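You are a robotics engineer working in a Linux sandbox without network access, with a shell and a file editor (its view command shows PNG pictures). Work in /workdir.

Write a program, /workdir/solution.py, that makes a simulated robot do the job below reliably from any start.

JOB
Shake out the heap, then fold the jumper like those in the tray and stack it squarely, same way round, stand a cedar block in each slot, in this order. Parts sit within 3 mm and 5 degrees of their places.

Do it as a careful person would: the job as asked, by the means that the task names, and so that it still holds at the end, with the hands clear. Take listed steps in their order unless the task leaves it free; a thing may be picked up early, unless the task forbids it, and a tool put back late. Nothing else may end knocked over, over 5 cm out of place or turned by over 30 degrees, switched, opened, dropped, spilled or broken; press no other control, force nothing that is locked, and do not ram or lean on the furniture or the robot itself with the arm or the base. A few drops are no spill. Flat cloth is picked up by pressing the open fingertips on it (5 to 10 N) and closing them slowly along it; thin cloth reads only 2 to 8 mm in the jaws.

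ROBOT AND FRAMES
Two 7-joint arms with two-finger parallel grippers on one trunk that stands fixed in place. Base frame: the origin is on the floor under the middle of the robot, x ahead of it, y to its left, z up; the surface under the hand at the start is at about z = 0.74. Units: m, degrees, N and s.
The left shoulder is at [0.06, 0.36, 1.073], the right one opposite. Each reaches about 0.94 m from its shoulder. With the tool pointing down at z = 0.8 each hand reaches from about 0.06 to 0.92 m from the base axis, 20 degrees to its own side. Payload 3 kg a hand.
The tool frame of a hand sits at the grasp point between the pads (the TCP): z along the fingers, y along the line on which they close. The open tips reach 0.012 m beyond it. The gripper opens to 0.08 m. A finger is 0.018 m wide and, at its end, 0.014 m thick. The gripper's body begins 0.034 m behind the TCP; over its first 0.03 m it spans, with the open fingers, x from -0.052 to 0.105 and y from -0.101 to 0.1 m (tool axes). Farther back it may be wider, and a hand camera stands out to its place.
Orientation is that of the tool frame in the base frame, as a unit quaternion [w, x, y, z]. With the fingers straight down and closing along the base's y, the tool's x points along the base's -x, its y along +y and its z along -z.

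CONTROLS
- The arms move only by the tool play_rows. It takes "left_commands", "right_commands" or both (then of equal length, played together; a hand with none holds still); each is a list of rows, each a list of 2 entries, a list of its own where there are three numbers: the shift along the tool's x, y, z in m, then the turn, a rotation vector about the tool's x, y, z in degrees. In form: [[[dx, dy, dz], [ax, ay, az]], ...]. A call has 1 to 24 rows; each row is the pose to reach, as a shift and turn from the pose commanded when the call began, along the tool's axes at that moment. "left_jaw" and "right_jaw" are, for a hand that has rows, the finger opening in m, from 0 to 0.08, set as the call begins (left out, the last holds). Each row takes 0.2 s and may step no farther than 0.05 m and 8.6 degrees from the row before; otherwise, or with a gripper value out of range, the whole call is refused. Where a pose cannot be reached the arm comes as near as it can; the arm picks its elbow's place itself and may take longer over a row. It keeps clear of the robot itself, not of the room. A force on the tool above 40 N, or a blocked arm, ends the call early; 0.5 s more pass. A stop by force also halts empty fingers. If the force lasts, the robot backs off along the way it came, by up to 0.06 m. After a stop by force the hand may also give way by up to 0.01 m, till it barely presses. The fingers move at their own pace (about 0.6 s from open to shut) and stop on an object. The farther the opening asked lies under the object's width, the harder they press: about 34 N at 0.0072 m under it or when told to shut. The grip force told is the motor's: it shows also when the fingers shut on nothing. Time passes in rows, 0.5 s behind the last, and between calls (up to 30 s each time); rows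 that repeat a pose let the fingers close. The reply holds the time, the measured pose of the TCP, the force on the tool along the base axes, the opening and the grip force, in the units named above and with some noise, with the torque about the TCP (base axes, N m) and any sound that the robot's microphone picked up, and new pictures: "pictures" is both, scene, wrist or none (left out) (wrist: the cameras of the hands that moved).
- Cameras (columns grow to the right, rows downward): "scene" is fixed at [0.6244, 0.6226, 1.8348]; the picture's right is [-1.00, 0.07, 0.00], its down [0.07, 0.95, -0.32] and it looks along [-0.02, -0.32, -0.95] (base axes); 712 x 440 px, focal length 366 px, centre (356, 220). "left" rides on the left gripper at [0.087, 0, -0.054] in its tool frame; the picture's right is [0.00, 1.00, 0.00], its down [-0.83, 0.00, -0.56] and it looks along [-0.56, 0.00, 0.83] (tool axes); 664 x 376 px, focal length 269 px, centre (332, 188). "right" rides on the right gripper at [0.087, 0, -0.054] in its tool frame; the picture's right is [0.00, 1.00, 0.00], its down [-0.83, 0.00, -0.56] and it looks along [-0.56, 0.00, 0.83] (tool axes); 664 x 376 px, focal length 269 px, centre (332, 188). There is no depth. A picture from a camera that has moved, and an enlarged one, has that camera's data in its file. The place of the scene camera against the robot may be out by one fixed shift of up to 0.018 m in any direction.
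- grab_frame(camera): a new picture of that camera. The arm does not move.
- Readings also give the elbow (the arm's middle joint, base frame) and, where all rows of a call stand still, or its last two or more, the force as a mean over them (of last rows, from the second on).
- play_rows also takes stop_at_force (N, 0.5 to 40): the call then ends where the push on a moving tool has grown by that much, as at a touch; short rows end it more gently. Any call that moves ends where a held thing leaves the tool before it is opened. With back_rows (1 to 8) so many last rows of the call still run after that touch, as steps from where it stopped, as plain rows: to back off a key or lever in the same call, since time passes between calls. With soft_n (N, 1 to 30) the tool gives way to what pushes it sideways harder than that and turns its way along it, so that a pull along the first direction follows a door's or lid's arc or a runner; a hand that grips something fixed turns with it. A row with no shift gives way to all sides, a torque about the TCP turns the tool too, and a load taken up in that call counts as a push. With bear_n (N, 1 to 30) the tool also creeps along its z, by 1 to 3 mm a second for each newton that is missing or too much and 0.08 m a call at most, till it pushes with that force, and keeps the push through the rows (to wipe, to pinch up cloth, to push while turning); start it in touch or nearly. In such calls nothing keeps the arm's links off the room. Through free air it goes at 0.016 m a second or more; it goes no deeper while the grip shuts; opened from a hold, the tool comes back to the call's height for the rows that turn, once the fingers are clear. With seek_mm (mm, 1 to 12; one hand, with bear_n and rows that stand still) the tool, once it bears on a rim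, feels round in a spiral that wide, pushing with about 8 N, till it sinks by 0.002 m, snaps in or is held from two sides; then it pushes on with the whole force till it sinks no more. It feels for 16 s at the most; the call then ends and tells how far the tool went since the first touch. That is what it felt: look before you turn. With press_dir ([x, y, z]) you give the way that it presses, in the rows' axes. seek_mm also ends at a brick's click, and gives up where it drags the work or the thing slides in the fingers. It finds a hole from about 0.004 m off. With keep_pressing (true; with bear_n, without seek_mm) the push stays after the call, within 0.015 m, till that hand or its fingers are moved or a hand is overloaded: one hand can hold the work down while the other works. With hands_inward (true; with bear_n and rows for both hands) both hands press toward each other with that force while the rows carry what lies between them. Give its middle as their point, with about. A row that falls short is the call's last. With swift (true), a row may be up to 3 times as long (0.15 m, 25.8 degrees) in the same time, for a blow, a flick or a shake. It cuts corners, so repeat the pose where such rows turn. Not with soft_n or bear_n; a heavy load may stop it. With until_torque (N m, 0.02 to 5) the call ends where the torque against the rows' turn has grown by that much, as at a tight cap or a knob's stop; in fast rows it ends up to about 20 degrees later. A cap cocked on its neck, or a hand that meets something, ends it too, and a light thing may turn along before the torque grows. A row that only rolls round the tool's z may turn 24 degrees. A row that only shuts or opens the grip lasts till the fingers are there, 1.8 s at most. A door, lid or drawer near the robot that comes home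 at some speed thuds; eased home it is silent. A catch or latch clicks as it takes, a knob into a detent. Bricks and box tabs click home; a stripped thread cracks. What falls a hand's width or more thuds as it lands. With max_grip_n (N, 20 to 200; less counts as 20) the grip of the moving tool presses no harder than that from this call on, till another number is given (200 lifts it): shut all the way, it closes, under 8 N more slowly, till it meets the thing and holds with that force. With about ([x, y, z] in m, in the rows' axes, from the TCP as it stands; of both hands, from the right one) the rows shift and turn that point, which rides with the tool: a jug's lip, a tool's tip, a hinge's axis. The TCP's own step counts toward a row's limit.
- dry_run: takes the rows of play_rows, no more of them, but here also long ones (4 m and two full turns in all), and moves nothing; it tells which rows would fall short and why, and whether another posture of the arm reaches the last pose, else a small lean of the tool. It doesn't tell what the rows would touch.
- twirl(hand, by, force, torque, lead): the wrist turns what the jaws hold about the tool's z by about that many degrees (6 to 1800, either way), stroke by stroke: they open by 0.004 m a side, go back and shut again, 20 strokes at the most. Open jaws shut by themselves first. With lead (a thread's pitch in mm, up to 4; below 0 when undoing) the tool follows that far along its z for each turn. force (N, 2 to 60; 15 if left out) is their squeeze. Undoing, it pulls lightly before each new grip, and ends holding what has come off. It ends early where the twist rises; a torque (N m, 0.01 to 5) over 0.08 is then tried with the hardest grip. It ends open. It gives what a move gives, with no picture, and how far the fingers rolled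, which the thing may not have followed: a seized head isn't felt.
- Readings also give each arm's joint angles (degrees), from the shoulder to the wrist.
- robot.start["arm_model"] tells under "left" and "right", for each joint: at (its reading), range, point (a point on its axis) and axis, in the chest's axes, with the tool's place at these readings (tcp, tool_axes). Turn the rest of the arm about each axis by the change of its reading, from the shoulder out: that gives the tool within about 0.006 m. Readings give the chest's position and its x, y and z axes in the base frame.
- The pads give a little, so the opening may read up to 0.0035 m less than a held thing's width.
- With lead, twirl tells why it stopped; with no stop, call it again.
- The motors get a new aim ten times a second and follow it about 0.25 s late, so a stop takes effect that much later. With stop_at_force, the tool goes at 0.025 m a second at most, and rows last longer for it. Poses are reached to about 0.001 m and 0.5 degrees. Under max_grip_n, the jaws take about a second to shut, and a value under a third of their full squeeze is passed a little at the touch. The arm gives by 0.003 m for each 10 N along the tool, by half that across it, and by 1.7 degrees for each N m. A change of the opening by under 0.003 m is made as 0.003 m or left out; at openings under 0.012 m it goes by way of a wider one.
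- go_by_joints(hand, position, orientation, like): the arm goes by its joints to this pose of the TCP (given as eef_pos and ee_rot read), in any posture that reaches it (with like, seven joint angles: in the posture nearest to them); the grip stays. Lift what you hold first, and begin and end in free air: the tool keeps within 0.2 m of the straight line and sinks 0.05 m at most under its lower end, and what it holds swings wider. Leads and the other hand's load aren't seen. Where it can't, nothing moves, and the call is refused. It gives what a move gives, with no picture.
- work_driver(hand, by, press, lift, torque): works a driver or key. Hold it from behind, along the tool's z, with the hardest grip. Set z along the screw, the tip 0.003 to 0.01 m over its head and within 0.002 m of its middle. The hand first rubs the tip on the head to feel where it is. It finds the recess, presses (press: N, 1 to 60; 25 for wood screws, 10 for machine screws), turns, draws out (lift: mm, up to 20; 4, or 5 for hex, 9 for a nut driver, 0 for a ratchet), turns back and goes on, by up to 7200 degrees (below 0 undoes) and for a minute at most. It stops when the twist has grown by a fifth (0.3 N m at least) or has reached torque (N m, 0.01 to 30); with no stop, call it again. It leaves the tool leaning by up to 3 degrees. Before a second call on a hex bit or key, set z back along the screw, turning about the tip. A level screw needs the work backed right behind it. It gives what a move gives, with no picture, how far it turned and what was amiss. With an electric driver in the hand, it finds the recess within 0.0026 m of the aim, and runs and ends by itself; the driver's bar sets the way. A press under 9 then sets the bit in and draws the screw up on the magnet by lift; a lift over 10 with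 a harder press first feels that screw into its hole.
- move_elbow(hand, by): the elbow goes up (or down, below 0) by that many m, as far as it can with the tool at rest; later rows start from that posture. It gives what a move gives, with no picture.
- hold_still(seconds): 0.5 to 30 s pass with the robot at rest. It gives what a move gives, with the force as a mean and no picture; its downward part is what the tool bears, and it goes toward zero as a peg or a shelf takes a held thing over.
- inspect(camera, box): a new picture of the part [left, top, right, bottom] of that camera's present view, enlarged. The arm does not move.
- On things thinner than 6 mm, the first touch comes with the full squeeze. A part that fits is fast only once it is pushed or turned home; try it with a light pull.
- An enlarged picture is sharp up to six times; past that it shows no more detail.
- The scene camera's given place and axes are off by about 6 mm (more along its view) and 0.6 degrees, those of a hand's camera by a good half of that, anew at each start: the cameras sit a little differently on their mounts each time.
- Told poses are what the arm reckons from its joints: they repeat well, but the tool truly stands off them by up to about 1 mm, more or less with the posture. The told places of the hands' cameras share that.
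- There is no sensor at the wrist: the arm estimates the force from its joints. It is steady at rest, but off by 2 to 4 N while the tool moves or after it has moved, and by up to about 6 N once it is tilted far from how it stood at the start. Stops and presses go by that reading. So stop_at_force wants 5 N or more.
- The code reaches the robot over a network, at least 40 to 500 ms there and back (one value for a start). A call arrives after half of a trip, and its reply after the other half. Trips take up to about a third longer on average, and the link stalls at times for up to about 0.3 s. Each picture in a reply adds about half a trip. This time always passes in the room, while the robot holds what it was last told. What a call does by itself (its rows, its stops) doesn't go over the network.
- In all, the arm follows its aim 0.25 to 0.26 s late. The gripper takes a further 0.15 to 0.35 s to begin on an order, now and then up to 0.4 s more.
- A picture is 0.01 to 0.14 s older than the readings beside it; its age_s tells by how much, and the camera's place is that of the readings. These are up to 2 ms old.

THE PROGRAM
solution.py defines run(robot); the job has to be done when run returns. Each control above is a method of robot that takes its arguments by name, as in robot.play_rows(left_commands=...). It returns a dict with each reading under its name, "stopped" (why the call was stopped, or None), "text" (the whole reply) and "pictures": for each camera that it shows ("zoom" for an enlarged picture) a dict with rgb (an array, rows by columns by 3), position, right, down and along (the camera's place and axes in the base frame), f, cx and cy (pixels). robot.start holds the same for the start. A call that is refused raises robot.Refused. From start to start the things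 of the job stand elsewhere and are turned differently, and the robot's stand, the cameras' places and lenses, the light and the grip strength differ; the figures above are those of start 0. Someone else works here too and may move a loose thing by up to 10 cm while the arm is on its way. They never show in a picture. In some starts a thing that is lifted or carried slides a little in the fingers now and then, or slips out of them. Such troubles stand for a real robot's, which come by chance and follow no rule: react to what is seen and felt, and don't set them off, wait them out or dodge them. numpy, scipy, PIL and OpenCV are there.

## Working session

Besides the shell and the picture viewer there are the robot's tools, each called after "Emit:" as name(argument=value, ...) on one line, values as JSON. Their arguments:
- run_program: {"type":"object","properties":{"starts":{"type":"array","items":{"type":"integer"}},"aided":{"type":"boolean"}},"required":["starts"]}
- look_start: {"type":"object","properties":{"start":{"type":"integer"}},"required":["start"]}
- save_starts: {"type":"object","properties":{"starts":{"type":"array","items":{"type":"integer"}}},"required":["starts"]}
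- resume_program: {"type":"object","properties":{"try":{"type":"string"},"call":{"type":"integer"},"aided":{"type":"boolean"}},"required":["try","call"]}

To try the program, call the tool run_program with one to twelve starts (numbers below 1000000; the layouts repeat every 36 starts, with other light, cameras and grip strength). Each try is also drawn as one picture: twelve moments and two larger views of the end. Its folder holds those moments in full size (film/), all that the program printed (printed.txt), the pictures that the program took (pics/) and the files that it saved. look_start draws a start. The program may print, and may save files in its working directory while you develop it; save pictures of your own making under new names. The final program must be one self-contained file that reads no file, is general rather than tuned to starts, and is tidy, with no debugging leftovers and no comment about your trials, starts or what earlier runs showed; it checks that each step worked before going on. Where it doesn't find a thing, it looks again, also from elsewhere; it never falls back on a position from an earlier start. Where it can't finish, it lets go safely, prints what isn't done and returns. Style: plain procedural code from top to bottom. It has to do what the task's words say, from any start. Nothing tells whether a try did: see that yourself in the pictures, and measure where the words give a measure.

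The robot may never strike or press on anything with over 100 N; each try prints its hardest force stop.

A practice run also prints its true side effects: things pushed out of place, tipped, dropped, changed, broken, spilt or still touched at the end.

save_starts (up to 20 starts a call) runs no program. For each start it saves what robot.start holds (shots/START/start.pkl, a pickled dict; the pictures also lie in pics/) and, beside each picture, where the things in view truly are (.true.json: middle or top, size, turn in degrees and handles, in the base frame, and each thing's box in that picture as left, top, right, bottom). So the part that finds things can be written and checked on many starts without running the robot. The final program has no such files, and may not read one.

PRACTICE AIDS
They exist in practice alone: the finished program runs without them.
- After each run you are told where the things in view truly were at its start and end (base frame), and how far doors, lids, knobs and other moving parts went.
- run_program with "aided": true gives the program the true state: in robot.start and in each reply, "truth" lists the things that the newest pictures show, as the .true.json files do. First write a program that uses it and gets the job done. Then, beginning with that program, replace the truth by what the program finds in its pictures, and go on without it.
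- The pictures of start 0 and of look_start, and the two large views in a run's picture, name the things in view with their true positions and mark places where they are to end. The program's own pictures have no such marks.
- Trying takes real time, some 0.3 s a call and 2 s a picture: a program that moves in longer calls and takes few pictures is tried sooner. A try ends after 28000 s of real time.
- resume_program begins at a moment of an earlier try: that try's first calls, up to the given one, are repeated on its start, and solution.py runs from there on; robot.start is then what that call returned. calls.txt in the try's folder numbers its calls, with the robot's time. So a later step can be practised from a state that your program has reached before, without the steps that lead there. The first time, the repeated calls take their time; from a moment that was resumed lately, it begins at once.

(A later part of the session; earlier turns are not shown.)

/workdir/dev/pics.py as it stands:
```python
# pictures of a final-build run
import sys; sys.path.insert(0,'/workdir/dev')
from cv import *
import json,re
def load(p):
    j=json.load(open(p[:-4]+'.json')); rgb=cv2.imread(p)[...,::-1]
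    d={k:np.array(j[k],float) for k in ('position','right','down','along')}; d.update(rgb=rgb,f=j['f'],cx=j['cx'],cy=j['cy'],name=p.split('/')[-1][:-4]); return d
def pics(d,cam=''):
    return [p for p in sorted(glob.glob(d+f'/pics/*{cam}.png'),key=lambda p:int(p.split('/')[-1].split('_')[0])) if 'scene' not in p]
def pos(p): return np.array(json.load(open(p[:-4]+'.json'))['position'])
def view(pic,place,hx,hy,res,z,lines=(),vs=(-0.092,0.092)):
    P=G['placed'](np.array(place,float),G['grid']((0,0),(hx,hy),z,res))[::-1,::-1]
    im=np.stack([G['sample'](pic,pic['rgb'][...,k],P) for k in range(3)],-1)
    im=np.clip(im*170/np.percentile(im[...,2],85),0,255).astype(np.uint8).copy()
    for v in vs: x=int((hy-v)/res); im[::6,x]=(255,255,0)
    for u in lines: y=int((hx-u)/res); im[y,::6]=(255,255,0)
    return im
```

View /workdir/view/a.png

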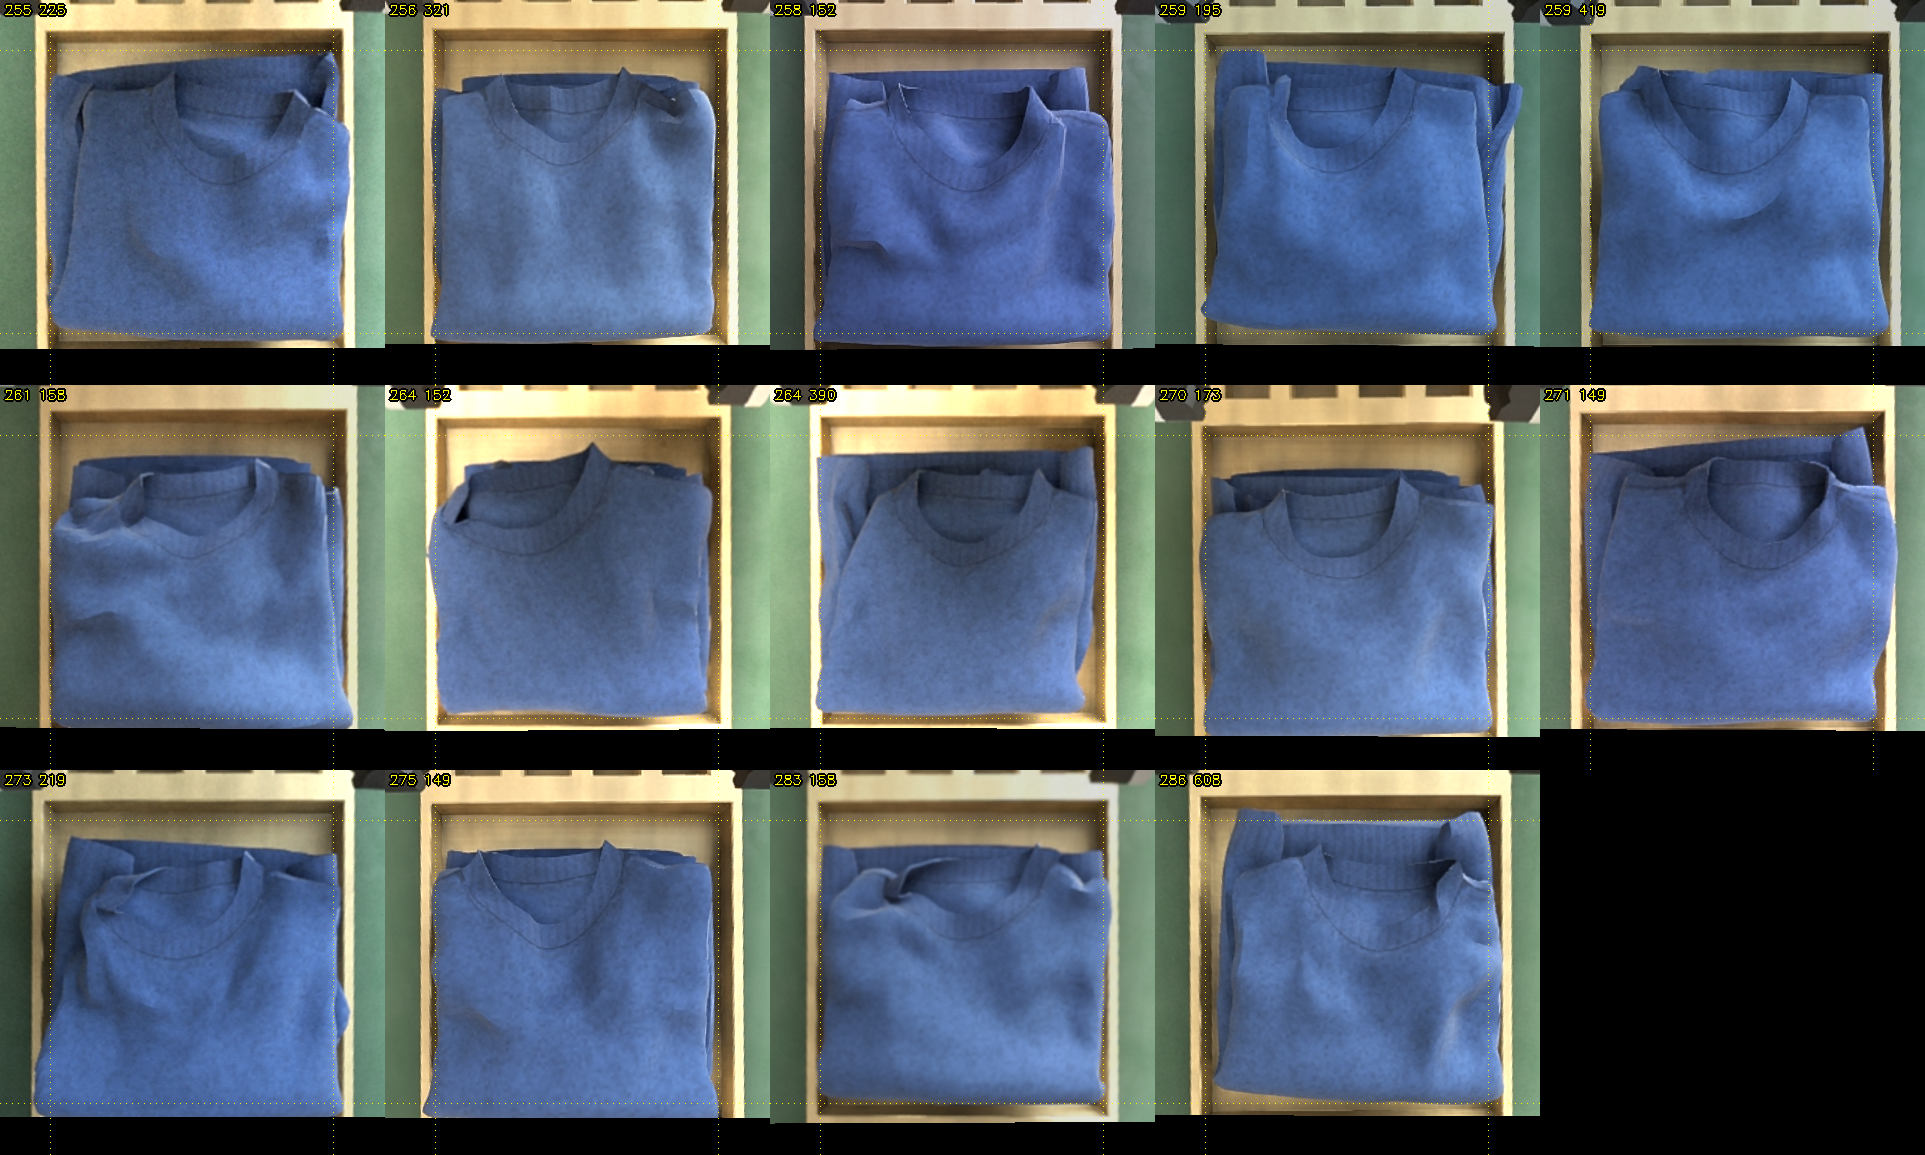

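View /workdir/runs/022_start286/film.png

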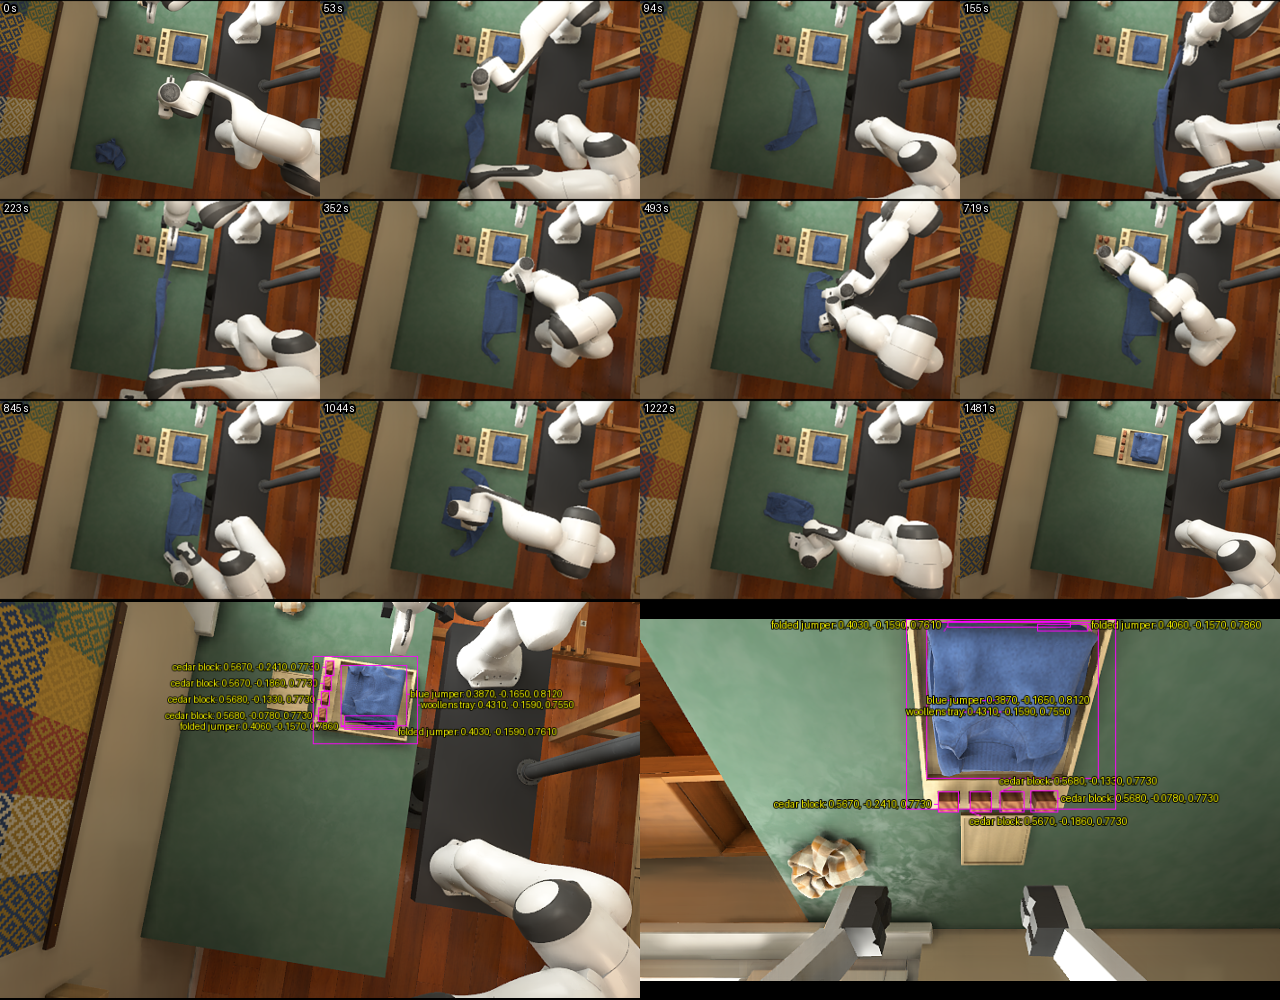

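```bash
cd /workdir; sed -n 1100,1330p solution.py
```

```text
        u = max(near_edge(cloth, place, SIDE[hand] * APART) + inset, least) + 0.003 * min(STATE["misses"], 3)
        xy = placed(place, (u, SIDE[hand] * APART))
        options = [tip_pose(hand, xy, TABLE, place[2] - (90 - turn) * SIDE[hand], 15.0) for turn in (0, 15, 30, 45)]
        grips[hand] = options[np.argmin([strain(hand, pose) + 4 * k for k, pose in enumerate(options)])]
        grips[hand][4:] += dip * heading(place[2])
    return grips


def carried(hand, grip, start, goal, shift, floor, back=0.0):
    """A grip on folded cloth, moved from one place to another and along it, with the fingertips at a height."""
    lean = heading(goal[2] - 90 * SIDE[hand]) * 15.0 - heading(goal[2]) * back
    return lay_pose(hand, placed(goal, own(start, grip) + [shift, 0.0]), floor, grip[3] + goal[2] - start[2], lean)


def take_shoulders(place):
    """Pinches both corners at the collar end of the strip; gives the grips, the strip's place and its length."""
    cloth = see_jumper(placed(place, (0.16, 0.0)), 0.48)
    strip, length = middle_line(cloth, place[2])
    if not 0.32 < length < 0.39 or abs(widths(cloth, strip, length) - 0.172).max() > 0.043:
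        raise Trouble("the sides are not folded in neatly")
    grips = edge_grips(cloth, strip, 0.012, 0.023, 6.0)
    come_over(grips)
    pinch(grips, 0.045, 0.008)
    return grips, strip, length


def half_turn(hand, grip, strip, length, place):
    """The way of a grip at the collar end of the strip: along the table to a place, then over onto the hem.
    A leaning hand pulls the cloth farther, so it stops short; the upper sleeve makes the right side bulge."""
    shift = length - 0.011 - 2 * own(strip, grip)[0]
    goal = np.r_[placed(place, (0.0, -0.005)), place[2]]
    lean = carried(hand, grip, strip, goal, shift, TABLE + 0.018)[4:] @ heading(place[2])
    start = carried(hand, grip, strip, place, 0.0, TABLE + 0.008)
    return [start] + arc(start, carried(hand, grip, strip, goal, shift - 0.0007 * lean, TABLE + 0.018), 0.115)


def fold_in_half(grips, strip, length):
    """Lays the collar end of the strip over onto its hem, drawn nearer first if that is hard to reach."""
    choices = []
    for pull in np.arange(0.0, max(strip[0] - 0.335, 0.01), 0.02):
        place = np.r_[placed(strip, (-pull, 0.0)), strip[2]]
        paths = {hand: half_turn(hand, grip, strip, length, place) for hand, grip in grips.items()}
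        worst = max(strain(hand, path[k]) for hand, path in paths.items() for k in (0, -1))
        choices.append((max(worst, 28.0) + 10 * pull, place, paths))
    _, place, paths = min(choices, key=lambda choice: choice[0])
    lay_over(paths, 0.04)
    return np.r_[placed(place, (0.75 * length, 0.0)), place[2]]


def fold_jumper(place):
    """Folds the flat jumper as those in the tray are folded; gives its place."""
    fold_side(place, 1.0)
    tuck_in(fold_side(place, -1.0), place)
    return fold_in_half(*insist(take_shoulders, place))


# ---------------------------------------------------------------- stacking

def find_pile():
    park("left")
    pile = check_tray()[1]
    if pile is None:
        raise Trouble("the pile is not to be seen")
    STATE["pile"] = pile


def lift_by_fold(place):
    """Takes the folded jumper by the corners of its fold and lets it hang; gives the grips and its place."""
    cloth = see_jumper(place, 0.33)
    pack, size = box_around(covered(cloth), place[2])
    fill = len(covered(cloth)) * CELL ** 2 / size.prod()
    if size.min() < 0.15 or size.max() > 0.225 or fill < 0.78:
        raise Trouble("the folded jumper is not square")
    pack = (pack + square_on_fold(cloth, pack[2])) / 2
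    grips = edge_grips(cloth, pack, 0.018, -0.1, 7.0)
    come_over(grips)
    pinch(grips, 0.056, 0.016)
    move({hand: [carried(hand, grip, pack, pack, shift, TABLE + height) for shift, height in
                 ((0.02, 0.08), (0.06, 0.17), (0.06, 0.3))] for hand, grip in grips.items()}, step=0.03)
    check_hold(HANDS)
    return grips, pack


def lay_on_pile(grips, pack):
    """Trails the hanging jumper across the pile, and lays it back onto it from the far edge."""
    pile = STATE["pile"]
    back, ahead = np.interp(pile[0], [0.36, 0.43], [10.0, 0.0]), np.interp(pile[0], [0.36, 0.41], [0.008, 0.0])
    steps = ((0.06, 0.26, 0.0), (0.11, 0.2, 0.0), (0.176, 0.178, 0.0), (0.173, 0.153, 0.0), (0.132, 0.133, 0.0),
             (0.063, 0.075, 0.6), (0.003, 0.02, 1.0))
    paths = {hand: [carried(hand, grip, pack, pile, shift + share * ahead, PILE_TOP + height, share * back)
                    for shift, height, share in steps] for hand, grip in grips.items()}
    move({hand: path[0] for hand, path in paths.items()}, step=0.03, hold=4)
    check_hold(HANDS)
    move({hand: path[1:] for hand, path in paths.items()}, step=0.015, hold=1)
    check_hold(HANDS)
    let_go(HANDS, 0.045)


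def stack_jumper(place):
    """Lays the folded jumper on the pile; a tray that only one hand can reach is slid nearer first."""
    if STATE["tray"][1] < FAR_TRAY:
        park("left")
        slide_tray(np.r_[STATE["tray"][0], -0.45, STATE["tray"][2]])
    find_pile()
    lay_on_pile(*insist(lift_by_fold, place))


def overhang(way):
    """How far the stack reaches beyond one edge of the pile, as seen from straight over that edge."""
    pile = STATE["pile"]
    picture = look("right", placed(pile, (PILE_HALF + 0.01) * way), 0.36)
    patches = blue_patches(picture, pile, (0.25, 0.25), PILE_TOP)
    if not patches:
        raise Trouble("the pile is not to be seen")
    return np.percentile(own(pile, patches[0][0]) @ way, 99.9) - PILE_HALF


def stack_faults(slack):
    """Looks at the jumper on the pile and tells what is amiss with it."""
    park("left")
    pile, top = STATE["pile"], PILE_TOP + 0.025
    picture = look("right", pile, 0.3)
    collar = np.r_[placed(pile, (0.068, 0.0)), pile[2] + 180]
    seam, (along, aside) = front_seam(picture, collar, top, (0.025, 0.035))
    shades = sample(picture, log_grey(picture), placed(pile, grid((-0.02, 0.0), (0.055, 0.07), top, 0.001)))
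    creases = np.hypot(*np.gradient(ndimage.gaussian_filter(shades, 2.0))).mean()
    beyond = np.array([overhang(heading(turn)) for turn in (0, 90, 180, 270)])
    faults = {"its collar does not show": seam < 0.0065,
              "its collar is off the middle": abs(aside) > 0.022 + slack or along > 0.017 + slack,
              "it is not smooth": creases > 0.021,
              "it reaches over the pile's edge": (beyond - slack > [0.005, 0.016, 0.016, 0.016]).any()}
    return [fault for fault, found in faults.items() if found]


def take_off_tray():
    """Lifts the jumper off the tray and sets it down on the bench."""
    park("left")
    patches = blue_patches(check_tray()[0], STATE["tray"], (0.3, 0.3), PILE_TOP)
    if not patches:
        raise Trouble("the jumper is not to be seen")
    grip = best_pinch(["right"], patches[0][0].mean(0) + [0.03, 0.0], (1.0, 0.0), 45, 90.0)[1]
    grip = shifted(grip, dz=PILE_TOP - TABLE)
    come_over({"right": grip})
    pinch({"right": grip}, 0.04, 0.035)
    move({"right": [at_height(grip, 1.3), make_pose(STATE["bench"] - [0.0, 0.1], 1.3, grip[3])]})
    put_down()


def start_over():
    """Gets the jumper back onto the bare table and the tray out of its way."""
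    put_down()
    for _ in range(3):
        if attempt(find_jumper, STATE["bench"]):
            break
        attempt(take_off_tray)
    return_tray()


def return_tray():
    if np.linalg.norm(STATE["tray"][:2] - STATE["home"][:2]) > 0.025:
        park("left")
        slide_tray(STATE["home"])


def fold_and_stack():
    """Shakes out, folds and stacks the jumper, anew if it does not turn out well; tells what is still amiss with it."""
    spot = STATE["home"][:2] + [0.3, 0.74]
    for rounds in range(4):
        stacked = False
        try:
            stack_jumper(fold_jumper(shake_out(spot, rounds > 0)))
            stacked = True
            faults = stack_faults(0.002 * rounds)
        except Trouble as trouble:
            faults = [str(trouble)]
        if not faults or rounds == 3 or STATE["reply"]["t"] > LAST_ROUND:
            break
        print("Beginning anew: %s." % ", ".join(faults))
        start_over()
        spot = STATE["bench"]
    if not stacked:
        raise Trouble(faults[0])
    return faults


# ---------------------------------------------------------------- finding the cedar blocks
# A block is its place, the height of its middle, and its size along its own axes.

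STANDING = np.array([0.022, 0.034, 0.05])
BLOCK_SIZES = (STANDING, np.array([0.05, 0.034, 0.022]), np.array([0.05, 0.022, 0.034]))
SEATED = np.array([0.022, 0.034, 0.028])        # what shows of a block in its slot
CUBE = np.array([[x, y, z] for x in (-0.5, 0.5) for y in (-0.5, 0.5) for z in (-0.5, 0.5)])
BOARD = TABLE + 0.008                           # the floor of the board and of the slots


def block_corners(values, size):
    return placed(values, CUBE * (size - 0.0008) + [0.0, 0.0, values[3]])


def with_cedar(picture, without=()):
    """The picture with each pixel's distance outside the cedar, leaving out the boxes with these corners."""
    mask = (redness(picture) > STATE["wood"] + 0.14).astype(np.uint8)
    mask = cv2.morphologyEx(mask, cv2.MORPH_CLOSE, np.ones((3, 3)))
    for corners in without:
        cv2.fillConvexPoly(mask, cv2.convexHull(project(picture, corners).clip(-2000, 2000).astype(np.int32)), 0)
    distance = ndimage.distance_transform_edt(1 - mask) - ndimage.distance_transform_edt(mask)
    return dict(picture, cedar=ndimage.gaussian_filter(distance - 0.5 + mask, 1.0))


def outline(picture, corners):
    """Points of a box's outline, as weights of its corners, and which of them lie in the picture."""
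    pixels = project(picture, corners)
    hull = cv2.convexHull(pixels.astype(np.float32), returnPoints=False).ravel()
    weights = []
    for a, b in zip(hull, np.roll(hull, 1)):
        count = np.clip(int(np.linalg.norm(pixels[a] - pixels[b]) / 4), 1, 20)
        weights += [np.eye(8)[a] * s + np.eye(8)[b] * (1 - s) for s in np.linspace(0, 1, count + 2)[1:-1]]
    seen = project(picture, np.array(weights) @ corners)
    return np.array(weights), ((seen > 2) & (seen < np.array(picture["cedar"].shape[::-1]) - 2)).all(1)


def fit_box(pictures, corners_at, guess, spread):
    """The values that lay a box's outline on the cedar's, and the share of the outline that fits."""
    def errors(steps):
        corners = corners_at(guess + steps * spread)
        return np.concatenate([sample(picture, picture["cedar"], weights[seen] @ corners)
                               for picture, (weights, seen) in zip(pictures, outlines)])

    def misfit(steps):
        error = errors(steps)
        return np.r_[error / np.sqrt(1 + (error / tolerance) ** 2), 1.5 * steps]
```

```bash
cd /workdir; cat tmp/t47.py; ls runs/022_start286 | head; ls runs/022_start286/pics | grep png | tr '\n' ' '; ls shots | head -50 | tr '\n' ' '; python3 - <<'X'
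import json,glob
f=sorted(glob.glob('/workdir/shots/*/pics/*scene.true.json'))[0]
for t in json.load(open(f)) if isinstance(json.load(open(f)),list) else json.load(open(f)).values(): print(t)
X
```

```text
# contact sheet of the hand pictures of a final-build try
import sys; sys.path.insert(0,'/workdir/dev')
from pics import *
d=f'/workdir/runs/{sys.argv[1]}'; a,b=int(sys.argv[2]),int(sys.argv[3]); sc=float(sys.argv[5]) if len(sys.argv)>5 else 0.42
ims=[];lab=[]
for p in pics(d):
    n=p.split('/')[-1][:-4]
    if a<=int(n.split('_')[0])<=b:
        im=cv2.imread(p)[:290]; ims.append(cv2.resize(im,None,fx=sc,fy=sc,interpolation=cv2.INTER_AREA)); lab.append(n[:5])
mont(ims,int(sys.argv[4]),'/workdir/view/a.png',1,lab)
calls.txt
film
film.png
pics
printed.txt
solution.py
000_left.png 000_right.png 000_scene.png 001_right.png 002_right.png 003_right.png 005_right.png 009_left.png 011_left.png 024_right.png 042_left.png 051_left.png 060_left.png 071_right.png 088_left.png 096_left.png 106_right.png 122_left.png 130_left.png 139_right.png 154_left.png 155_left.png 165_left.png 176_left.png 192_left.png 202_right.png 216_left.png 218_left.png 227_left.png 236_left.png 252_left.png 262_right.png 276_left.png 277_left.png 286_left.png 294_left.png 310_left.png 320_right.png 334_left.png 335_left.png 343_left.png 352_left.png 362_left.png 373_left.png 383_left.png 400_left.png 410_right.png 424_left.png 425_left.png 434_left.png 442_left.png 453_left.png 468_left.png 476_left.png 485_left.png 486_left.png 497_left.png 513_left.png 523_left.png 540_left.png 541_left.png 552_left.png 564_left.png 575_left.png 588_right.png 591_left.png 608_right.png 609_right.png 610_right.png 611_right.png 612_right.png 614_right.png 615_right.png 616_right.png 619_right.png 625_right.png 629_right.png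 632_right.png 638_right.png 642_right.png 645_right.png 651_right.png 655_right.png 659_right.png 665_right.png 670_right.png 0 1 10 11 12 13 14 15 16 17 18 19 2 20 21 22 23 24 25 26 27 28 29 3 30 31 32 33 34 35 4 5 6 7 8 9 0.0
[{'name': 'blue jumper', 'centre': [0.727, 0.697, 0.767], 'corners': [[0.637, 0.766, 0.75], [0.702, 0.607, 0.743], [0.837, 0.716, 0.742], [0.7, 0.816, 0.745]], 'top_z': 0.83, 'own_corners': [[0.707, 0.607, 0.742], [0.67, 0.812, 0.744], [0.732, 0.75, 0.744], [0.781, 0.69, 0.741]], 'lies_open': 0.19, 'neck': [0.665, 0.693, 0.742], 'box': [286, 336, 361, 420]}, {'name': 'cedar block', 'centre': [0.681, -0.026, 0.773], 'size': [0.034, 0.022, 0.05], 'yaw': -12.0, 'tilt': 0, 'foot_top_z': [0.748, 0.798], 'box': [323, 128, 335, 143]}, {'name': 'cedar block', 'centre': [0.724, -0.016, 0.773], 'size': [0.034, 0.022, 0.05], 'yaw': -90.0, 'tilt': 0, 'foot_top_z': [0.748, 0.798], 'box': [312, 130, 320, 147]}, {'name': 'cedar block', 'centre': [0.66, -0.084, 0.773], 'size': [0.034, 0.022, 0.05], 'yaw': -90.0, 'tilt': 0, 'foot_top_z': [0.748, 0.798], 'box': [330, 111, 338, 128]}, {'name': 'cedar block', 'centre': [0.73, -0.072, 0.773], 'size': [0.034, 0.022, 0.05], 'yaw': -151.0, 'tilt': 0, 'foot_top_z': [0.748, 0.798], 'box': [307, 116, 320, 133]}, {'name': 'folded jumper', 'centre': [0.406, -0.058, 0.786], 'size': [0.184, 0.183, 0.026], 'yaw': -89.0, 'tilt': 0, 'foot_top_z': [0.774, 0.799], 'box': [382, 97, 435, 147]}, {'name': 'woollens tray', 'centre': [0.432, -0.06, 0.755], 'size': [0.25, 0.32, 0.03], 'yaw': -90.0, 'tilt': 0, 'foot_top_z': [0.74, 0.77], 'box': [352, 88, 446, 163]}, {'name': 'folded jumper', 'centre': [0.403, -0.059, 0.761], 'size': [0.184, 0.183, 0.026], 'yaw': -91.0, 'tilt': 0, 'foot_top_z': [0.747, 0.775]}, {'name': 'cedar block board',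 'centre': [0.692, -0.05, 0.746], 'size': [0.14, 0.14, 0.012], 'yaw': -90.0, 'tilt': 0, 'foot_top_z': [0.74, 0.752], 'box': [304, 114, 348, 154]}]
```

```bash
cd /workdir; python3 tmp/t47.py 022_start286 0 340 6; sed -n 1,330p runs/022_start286/calls.txt | awk '{printf "%s:%s%s ", $1,$2,substr($4,1,2)}' | fold -w 200
```

```text
1:2.1pl 2:4.3pl 3:7.5pl 4:13.0pl 5:14.1pl 6:16.7go 7:19.8pl 8:22.2pl 9:25.2go 10:26.9pl 11:28.5pl 12:30.0pl 13:32.0pl 14:35.3pl 15:40.0pl 16:45.1pl 17:47.8pl 18:53.2go 19:54.8pl 20:56.3pl 21:62.5pl 22
:66.6pl 23:69.6pl 24:72.1pl 25:76.8pl 26:78.2pl 27:79.5pl 28:80.9pl 29:83.8go 30:87.1pl 31:88.8pl 32:90.2pl 33:93.0go 34:94.2pl 35:95.5pl 36:96.6go 37:100.0pl 38:103.4go 39:104.9pl 40:106.5pl 41:108.2
pl 42:109.5pl 43:111.0pl 44:114.4pl 45:117.9go 46:119.6pl 47:121.1pl 48:122.9pl 49:125.8pl 50:130.4pl 51:135.3pl 52:138.3pl 53:140.8go 54:142.8pl 55:144.4pl 56:146.2pl 57:149.1pl 58:152.1pl 59:154.6pl
 60:159.9pl 61:162.2pl 62:163.6pl 63:165.1pl 64:168.1go 65:172.0pl 66:173.5pl 67:174.9pl 68:177.7go 69:179.1pl 70:180.4pl 71:181.6go 72:184.9pl 73:188.3go 74:189.9pl 75:191.4pl 76:193.6pl 77:196.5pl 7
8:201.1pl 79:206.0pl 80:209.1pl 81:211.7go 82:213.7pl 83:215.2pl 84:217.0pl 85:219.9pl 86:222.9pl 87:225.5pl 88:230.2pl 89:231.5pl 90:233.0pl 91:234.4pl 92:237.2go 93:241.2pl 94:242.7pl 95:244.1pl 96:
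246.9go 97:248.2pl 98:249.6pl 99:250.7go 100:254.2pl 101:257.6go 102:259.1pl 103:260.7pl 104:262.4pl 105:265.6pl 106:270.1pl 107:275.1pl 108:278.1pl 109:280.8go 110:282.3pl 111:283.9pl 112:286.0pl 113
:289.0pl 114:291.9pl 115:294.4pl 116:299.2pl 117:300.5pl 118:301.9pl 119:303.2pl 120:306.1go 121:310.0pl 122:311.6pl 123:314.8go 124:316.4pl 125:317.9pl 126:319.5pl 127:321.2pl 128:325.0pl 129:326.3pl
 130:327.7pl 131:331.0pl 132:334.3go 133:335.8pl 134:337.4pl 135:338.9pl 136:340.7pl 137:344.9pl 138:350.6pl 139:352.0pl 140:355.1pl 141:357.9go 142:360.2go 143:361.7pl 144:362.8pl 145:363.7pl 146:364
.7pl 147:365.8pl 148:368.7pl 149:369.9pl 150:373.4go 151:374.8pl 152:376.1pl 153:377.5pl 154:379.8go 155:383.2pl 156:386.1go 157:387.6pl 158:389.2pl 159:390.7pl 160:392.9pl 161:396.4pl 162:401.7pl 163
:407.4pl 164:410.4pl 165:413.1go 166:415.1pl 167:416.7pl 168:418.2pl 169:421.9pl 170:424.8pl 171:427.4pl 172:432.1pl 173:433.6pl 174:435.0pl 175:436.3pl 176:439.2go 177:443.1pl 178:444.7pl 179:447.9go
 180:449.6pl 181:451.2pl 182:452.8pl 183:454.5pl 184:458.3pl 185:459.6pl 186:461.0pl 187:464.4pl 188:467.6go 189:469.7pl 190:471.2pl 191:472.9pl 192:477.5pl 193:478.9pl 194:480.2pl 195:483.5pl 196:486
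.3go 197:488.6go 198:490.1pl 199:491.1pl 200:492.0pl 201:493.0pl 202:494.3pl 203:495.6pl 204:496.8pl 205:499.4go 206:500.7pl 207:502.1pl 208:503.6pl 209:505.9go 210:509.2pl 211:512.1go 212:513.7pl 213
:515.2pl 214:516.8pl 215:518.5pl 216:522.3pl 217:527.4pl 218:532.4pl 219:535.5pl 220:538.4go 221:539.9pl 222:541.5pl 223:543.4pl 224:546.5pl 225:549.5pl 226:552.0pl 227:556.7pl 228:558.3pl 229:559.8pl
 230:561.1pl 231:564.0go 232:567.9pl 233:569.5pl 234:572.7go 235:574.7pl 236:576.3pl 237:578.0pl 238:581.8pl 239:583.1pl 240:584.5pl 241:587.9pl 242:591.1go 243:592.8pl 244:594.4pl 245:595.9pl 246:600
.2pl 247:601.4pl 248:602.7pl 249:605.9pl 250:608.6go 251:611.0go 252:612.5pl 253:613.5pl 254:614.4pl 255:615.4pl 256:616.7pl 257:619.1pl 258:620.6pl 259:623.8go 260:625.1pl 261:626.5pl 262:627.8pl 263
:630.1go 264:633.6pl 265:636.5go 266:638.6pl 267:640.1pl 268:641.7pl 269:643.4pl 270:647.1pl 271:652.3pl 272:657.6pl 273:660.7pl 274:663.4go 275:665.0pl 276:666.5pl 277:668.3pl 278:671.4pl 279:674.4pl
 280:676.9pl 281:681.6pl 282:683.0pl 283:684.3pl 284:685.7pl 285:688.6go 286:692.5pl 287:693.9pl 288:697.2go 289:698.9pl 290:700.4pl 291:702.6pl 292:706.5pl 293:707.8pl 294:709.1pl 295:712.5pl 296:715
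.5go 297:717.1pl 298:718.7pl 299:720.6pl 300:724.6pl 301:726.0pl 302:727.3pl 303:730.6pl 304:733.4go 305:735.6go 306:737.1pl 307:738.7pl 308:740.8pl 309:743.4pl 310:744.7pl 311:746.1pl 312:748.4go 313
:752.0pl 314:754.7go 315:757.1go 316:758.8pl 317:760.3pl 318:766.5pl 319:768.5pl 320:769.9pl 321:771.4pl 322:773.9go 323:777.5pl 324:780.2go 325:782.6go 326:784.1pl 327:785.6pl 328:787.8pl 329:789.8pl
 330:791.2pl 
```

View /workdir/view/a.png

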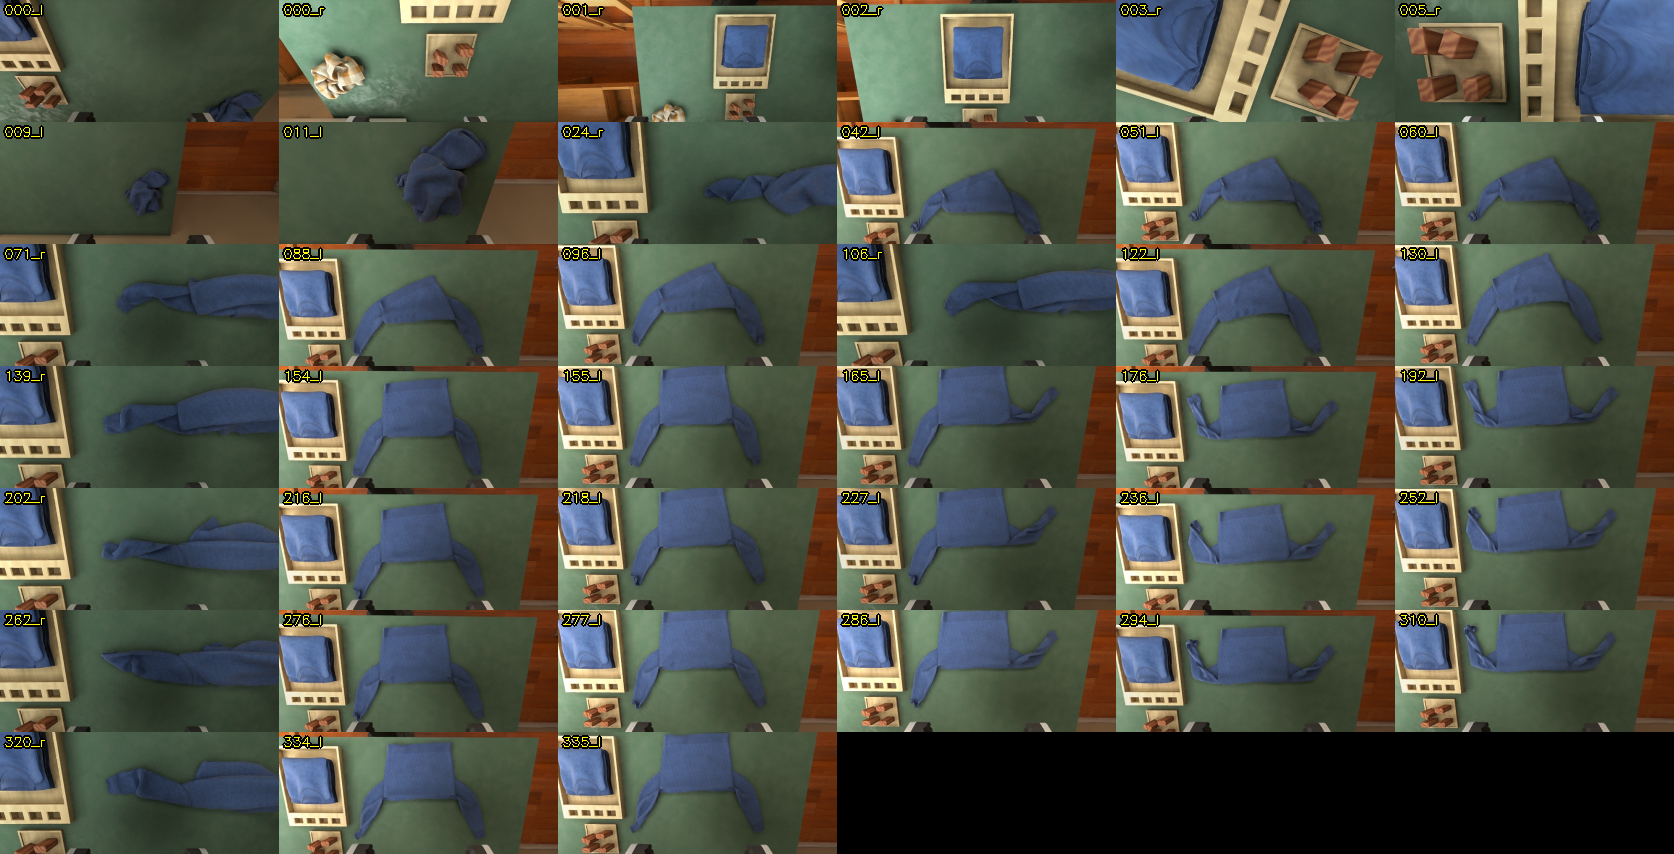

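```bash
cd /workdir; sed -n 1,330p solution.py
```

```text
from itertools import product

import cv2
import numpy as np
from scipy import ndimage
from scipy.optimize import least_squares
from scipy.spatial.transform import Rotation

HANDS = ("left", "right")
SIDE = {"left": 1.0, "right": -1.0}
OTHER = {"left": "right", "right": "left"}
SHOULDER = {"left": np.array([0.06, 0.36, 1.073]), "right": np.array([0.06, -0.36, 1.073])}
ARM_SPAN = (0.235, 0.697)               # shoulder to wrist: nearly folded, nearly straight
TABLE = 0.74
TOUCH = TABLE + 0.012                   # the TCP with the fingertips on the table
CAMERA_ON_HAND = np.array([0.087, 0.0, -0.054])
HAND_BODY = np.array([[x, side * y, -0.034] for x, y in ((-0.052, 0.05), (-0.025, 0.1), (0.025, 0.1), (0.105, 0.05))
                      for side in (-1, 1)])
CELL = 0.002                            # the mesh of a map of the table
FINGERS_DOWN = Rotation.from_matrix(np.diag([-1.0, 1.0, -1.0]))

STATE = {}                              # the robot, its last reply and what has been measured


class Trouble(Exception):
    """A step did not work."""


class Missed(Trouble):
    """The fingers shut on nothing."""


def attempt(step, *arguments):
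    """Runs a step that may fail without harm; tells whether it worked."""
    try:
        step(*arguments)
        return True
    except Trouble as trouble:
        return False


def insist(step, *arguments):
    """Runs a step, and up to three times more if the fingers miss."""
    for _ in range(3):
        try:
            return step(*arguments)
        except Missed:
            continue
    return step(*arguments)


# ---------------------------------------------------------------- poses
# A pose is [x, y, z, yaw, lean x, lean y]. Yaw is the way the hand's camera faces; the jaws
# close across it. The lean points where the fingers point, its length is the tilt in degrees.

def unit(v):
    v = np.asarray(v, float)
    return v / np.maximum(np.linalg.norm(v, axis=-1, keepdims=True), 1e-9)


def heading(degrees):
    return np.array([np.cos(np.radians(degrees)), np.sin(np.radians(degrees))])


def bearing(v):
    return float(np.degrees(np.arctan2(v[1], v[0])))


def across(v):
    return np.array([-v[1], v[0]])


def wrap(angle, period=360.0):
    return (angle + period / 2) % period - period / 2


def make_pose(xy, z, yaw=0.0, lean=(0.0, 0.0)):
    return np.array([xy[0], xy[1], z, yaw, lean[0], lean[1]], float)


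def shifted(pose, dx=0.0, dy=0.0, dz=0.0):
    return pose + np.array([dx, dy, dz, 0.0, 0.0, 0.0])


def at_height(pose, z):
    return shifted(pose, dz=z - pose[2])


def rotation(poses):
    yaw, x, y = np.asarray(poses)[..., 3:].T
    lean = Rotation.from_rotvec(np.array([y, -x, 0 * x]).T, degrees=True)
    return lean * Rotation.from_rotvec(np.array([0 * x, 0 * x, yaw]).T, degrees=True) * FINGERS_DOWN


def reading(hand, name):
    return np.array(STATE["reply"][hand + "_" + name], float)


def tool_turn(hand):
    return Rotation.from_quat(np.roll(reading(hand, "ee_rot"), -1))


def pose_of(hand):
    axes = tool_turn(hand).as_matrix()
    lean = unit(axes[:2, 2]) * np.degrees(np.arccos(np.clip(-axes[2, 2], -1, 1)))
    upright = Rotation.from_rotvec([-lean[1], lean[0], 0.0], degrees=True).as_matrix() @ axes
    last = STATE["yaw"][hand]
    position = reading(hand, "eef_pos")
    return make_pose(position, position[2], last + wrap(bearing(-upright[:2, 0]) - last), lean)


def stretch(hand, poses):
    """How far the wrist is from the shoulder with the tool at these poses."""
    tilt = np.radians(np.linalg.norm(poses[..., 4:], axis=-1, keepdims=True))
    fingers = np.concatenate([unit(poses[..., 4:]) * np.sin(tilt), -np.cos(tilt)], -1)
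    flange = poses[..., :3] - 0.207 * fingers - SHOULDER[hand]
    along = (flange * fingers).sum(-1)
    return np.hypot(along, np.linalg.norm(flange - along[..., None] * fingers, axis=-1) - 0.088)


def overreach(hand, poses):
    """How far these poses lie outside of what the arm can reach."""
    span = stretch(hand, np.asarray(poses))
    return np.maximum(np.maximum(span - ARM_SPAN[1], ARM_SPAN[0] - span), 0.0)


def within_reach(hand, poses, way=None):
    """The poses, leaned out or in (or along a given way) as far as the arm needs."""
    flat = np.atleast_2d(poses)
    outward = unit(flat[:, :2] - SHOULDER[hand][:2])
    way = outward if way is None else unit(way) * np.sign(outward @ way + 1e-9)[:, None]
    way = way * np.where(stretch(hand, flat) < ARM_SPAN[0], -1.0, 1.0)[:, None]
    tilts = np.arange(0.0, 80.0, 0.5)
    tried = np.repeat(flat[:, None], len(tilts), 1)
    tried[..., 4:] += way[:, None] * tilts[:, None]
    best = np.argmin(overreach(hand, tried) + 1e-4 * tilts, axis=1)
    return tried[np.arange(len(flat)), best].reshape(np.shape(poses))


def body_height(pose):
    """The height of the lowest corner of the gripper's body."""
    return pose[2] + rotation(pose).apply(HAND_BODY)[:, 2].min()


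def wrist_room(hand, xy, yaw):
    """Degrees left before the wrist's last joint meets its stop."""
    middle = bearing(np.asarray(xy[:2]) - SHOULDER[hand][:2]) - 45.0 * SIDE[hand]
    return 164.0 - abs(yaw - middle)


def jaw_yaws(hand, xy, closing, near=0.0):
    """The yaws at which the jaws close along this line, the nearest to a preferred yaw first."""
    options = [wrap(bearing(closing) - 90.0, 180.0) + 180.0 * k for k in (-1, 0, 1)]
    return sorted((y for y in options if wrist_room(hand, xy, y) > 20), key=lambda y: abs(y - near))


def tool_at(hand, angles):
    """The place and the axes of the tool at these joint angles."""
    model = STATE["robot"].start["arm_model"][hand]
    place, axes = np.array(model["tcp"]), np.array(model["tool_axes"]).T
    turns = np.array(model["axis"]) * (np.asarray(angles) - model["at"])[:, None]
    for point, turn in zip(model["point"][::-1], Rotation.from_rotvec(turns, degrees=True).as_matrix()[::-1]):
        place, axes = point + turn @ (place - point), turn @ axes
    return place + [0.0, 0.0, SHOULDER[hand][2]], axes


def easy_posture(hand, pose):
    """Joint angles for this pose with the elbow up and in one plane with the fingers."""
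    facing = bearing(pose[:2] - SHOULDER[hand][:2])
    guess = np.array([-SIDE[hand] * facing, 20, 0, 110, 0, 45, SIDE[hand] * (pose[3] - facing)])
    wanted = rotation(pose).as_matrix()

    def misfit(angles):
        place, axes = tool_at(hand, angles)
        return np.r_[1000 * (place - pose[:3]), 100 * (axes - wanted).ravel(),
                     0.1 * angles[4], 0.05 * angles[2], 0.002 * (angles - guess)]

    return least_squares(misfit, guess, method="lm", max_nfev=200).x


# ---------------------------------------------------------------- moving

def call(control, **arguments):
    """Calls one of the robot's controls and keeps its reply."""
    try:
        reply = getattr(STATE["robot"], control)(**arguments)
    except STATE["robot"].Refused as refusal:
        raise Trouble("the robot refuses: %s" % refusal) from None
    STATE["reply"] = {**STATE["reply"], "pictures": {}, **reply}
    return reply


def play(paths, jaw=None, **options):
    """One call: a list of poses for each hand, one a row; None keeps the hand where it is."""
    for hand, path in paths.items():
        origin, back = reading(hand, "eef_pos"), tool_turn(hand).inv()
        options[hand + "_commands"] = [
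            [[0.0] * 3, [0.0] * 3] if pose is None else
            [back.apply(pose[:3] - origin).tolist(),
             (back * rotation(pose)).as_rotvec(degrees=True).tolist()] for pose in path]
        if jaw and hand in jaw:
            options[hand + "_jaw"] = float(jaw[hand])
    reply = call("play_rows", **options)
    for hand in paths:
        STATE["yaw"][hand] = unwound_yaw(hand)
    return reply


def unwound_yaw(hand):
    """The hand's yaw, counted on the turn that the wrist is on."""
    STATE["yaw"][hand] = bearing(reading(hand, "eef_pos") - SHOULDER[hand]) - 45.0 * SIDE[hand]
    return pose_of(hand)[3]


def between(poses, places):
    return np.stack([np.interp(places, np.arange(len(poses)), column) for column in poses.T], -1)


def plan(goals, step):
    """Evenly paced rows through each hand's poses, and for each row how many it has passed."""
    legs = max(len(poses) for poses in goals.values())
    fine = np.linspace(0, legs, 30 * legs + 1)
    ways = {hand: within_reach(hand, between(np.array([pose_of(hand)] + list(poses)), fine))
            for hand, poses in goals.items()}
    cost = np.full(len(fine) - 1, 1e-6)
    for hand, way in ways.items():
        way[0] = pose_of(hand)
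        turns = rotation(way)
        cost = np.maximum(cost, np.linalg.norm(np.diff(way[:, :3], axis=0), axis=1) / step)
        cost = np.maximum(cost, np.degrees((turns[:-1].inv() * turns[1:]).magnitude()) / 7.6)
    total = np.r_[0.0, np.cumsum(cost)]
    marks = np.linspace(0, total[-1], int(np.ceil(total[-1])) + 1)[1:]
    places = np.interp(marks, total, np.arange(len(total)))
    return {hand: between(way, places) for hand, way in ways.items()}, (places / 30).astype(int)


def arrived(hand, pose):
    turn = np.degrees((tool_turn(hand).inv() * rotation(pose)).magnitude())
    return np.linalg.norm(reading(hand, "eef_pos") - pose[:3]) < 0.007 and turn < 4.0


def move(goals, step=0.045, hold=0, jaw=None, **options):
    """Takes each hand through its poses, in step with the other; a touch that is asked for ends the move."""
    goals = {hand: list(np.atleast_2d(poses)) for hand, poses in goals.items()}
    setbacks = 0
    while True:
        paths, passed = plan(goals, step)
        last = len(passed) + hold <= 24
        count = len(passed) if last else min(24, (len(passed) + 1) // 2)
        part = {h: list(path[:count]) + [path[-1]] * (hold * last) for h, path in paths.items()}
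        asked = {name: value for name, value in options.items() if last or name != "pictures"}
        reply = play(part, jaw, **asked)
        if reply["stopped"]:
            if "stop_at_force" in options:
                return reply
            raise Trouble(reply["stopped"].split(";")[0])
        if all(arrived(hand, path[-1]) for hand, path in part.items()):
            if last:
                return reply
            done = passed[count - 1]
        else:
            setbacks += 1
            if setbacks > 3:
                raise Trouble("an arm cannot follow its way")
            gaps = sum(np.linalg.norm(paths[h][:count, :3] - pose_of(h)[:3], axis=1) for h in paths)
            done = passed[np.argmin(gaps)]
        goals = {hand: poses[min(done, len(poses) - 1):] for hand, poses in goals.items()}


def swing(hand, pose):
    """Takes a hand to this pose by its joints, and the arm into an easy posture."""
    call("go_by_joints", hand=hand, position=pose[:3].tolist(),
         orientation=np.roll(rotation(pose).as_quat(), 1).tolist(), like=easy_posture(hand, pose).tolist())
    STATE["yaw"][hand] = unwound_yaw(hand)


def travel(hand, pose):
    """Takes a hand up from the table and through free air to this pose."""
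    if pose_of(hand)[2] < 0.895:
        move({hand: at_height(pose_of(hand), 0.91)})
    pose = within_reach(hand, pose)
    if not (attempt(swing, hand, pose) and arrived(hand, pose)):
        move({hand: pose})


def set_jaws(jaw, rows=1, **options):
    return play({hand: [None] * rows for hand in jaw}, jaw, **options)


def arc(start, end, rise, count=12):
    """Poses on a bow from start to end."""
    angles = np.pi * np.arange(1, count + 1) / count
    shares = 0.5 * angles / np.pi + 0.25 * (1 - np.cos(angles))
    return [shifted(start + (end - start) * s, dz=rise * np.sin(a)) for s, a in zip(shares, angles)]


def rest_pose(hand):
    return make_pose((0.40, STATE["middle"] + 0.5 * SIDE[hand]), 1.1)


# ---------------------------------------------------------------- looking

def project(picture, points):
    d = np.asarray(points, float) - picture["position"]
    depth = np.maximum(d @ picture["along"], 1e-3)
    return np.stack([picture["cx"] + picture["f"] * (d @ picture["right"]) / depth,
                     picture["cy"] + picture["f"] * (d @ picture["down"]) / depth], -1)


def sample(picture, image, points):
    """What an image of this picture's size holds at these points in the room; 0 outside it."""
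    u, v = np.moveaxis(project(picture, points) - 0.5, -1, 0)
    return ndimage.map_coordinates(np.asarray(image, np.float32), [v, u], order=1, output=float)


def in_view(picture, points):
    """Whether these points show in a hand's picture, clear of its border and of the fingers."""
    u, v = np.moveaxis(project(picture, points), -1, 0)
    height, width = picture["rgb"].shape[:2]
    return (u > 4) & (u < width - 4) & (v > 4) & (v < 0.67 * height)


def corrected(picture, mount):
    """The picture with its camera shifted (m) and turned (radians) on its mount."""
    axes = np.array([picture["right"], picture["down"], picture["along"]])
    right, down, along = Rotation.from_rotvec(mount[3:]).as_matrix().T @ axes
    return dict(picture, position=picture["position"] + mount[:3] @ axes, right=right, down=down, along=along)


def grid(centre, half, z, cell):
```

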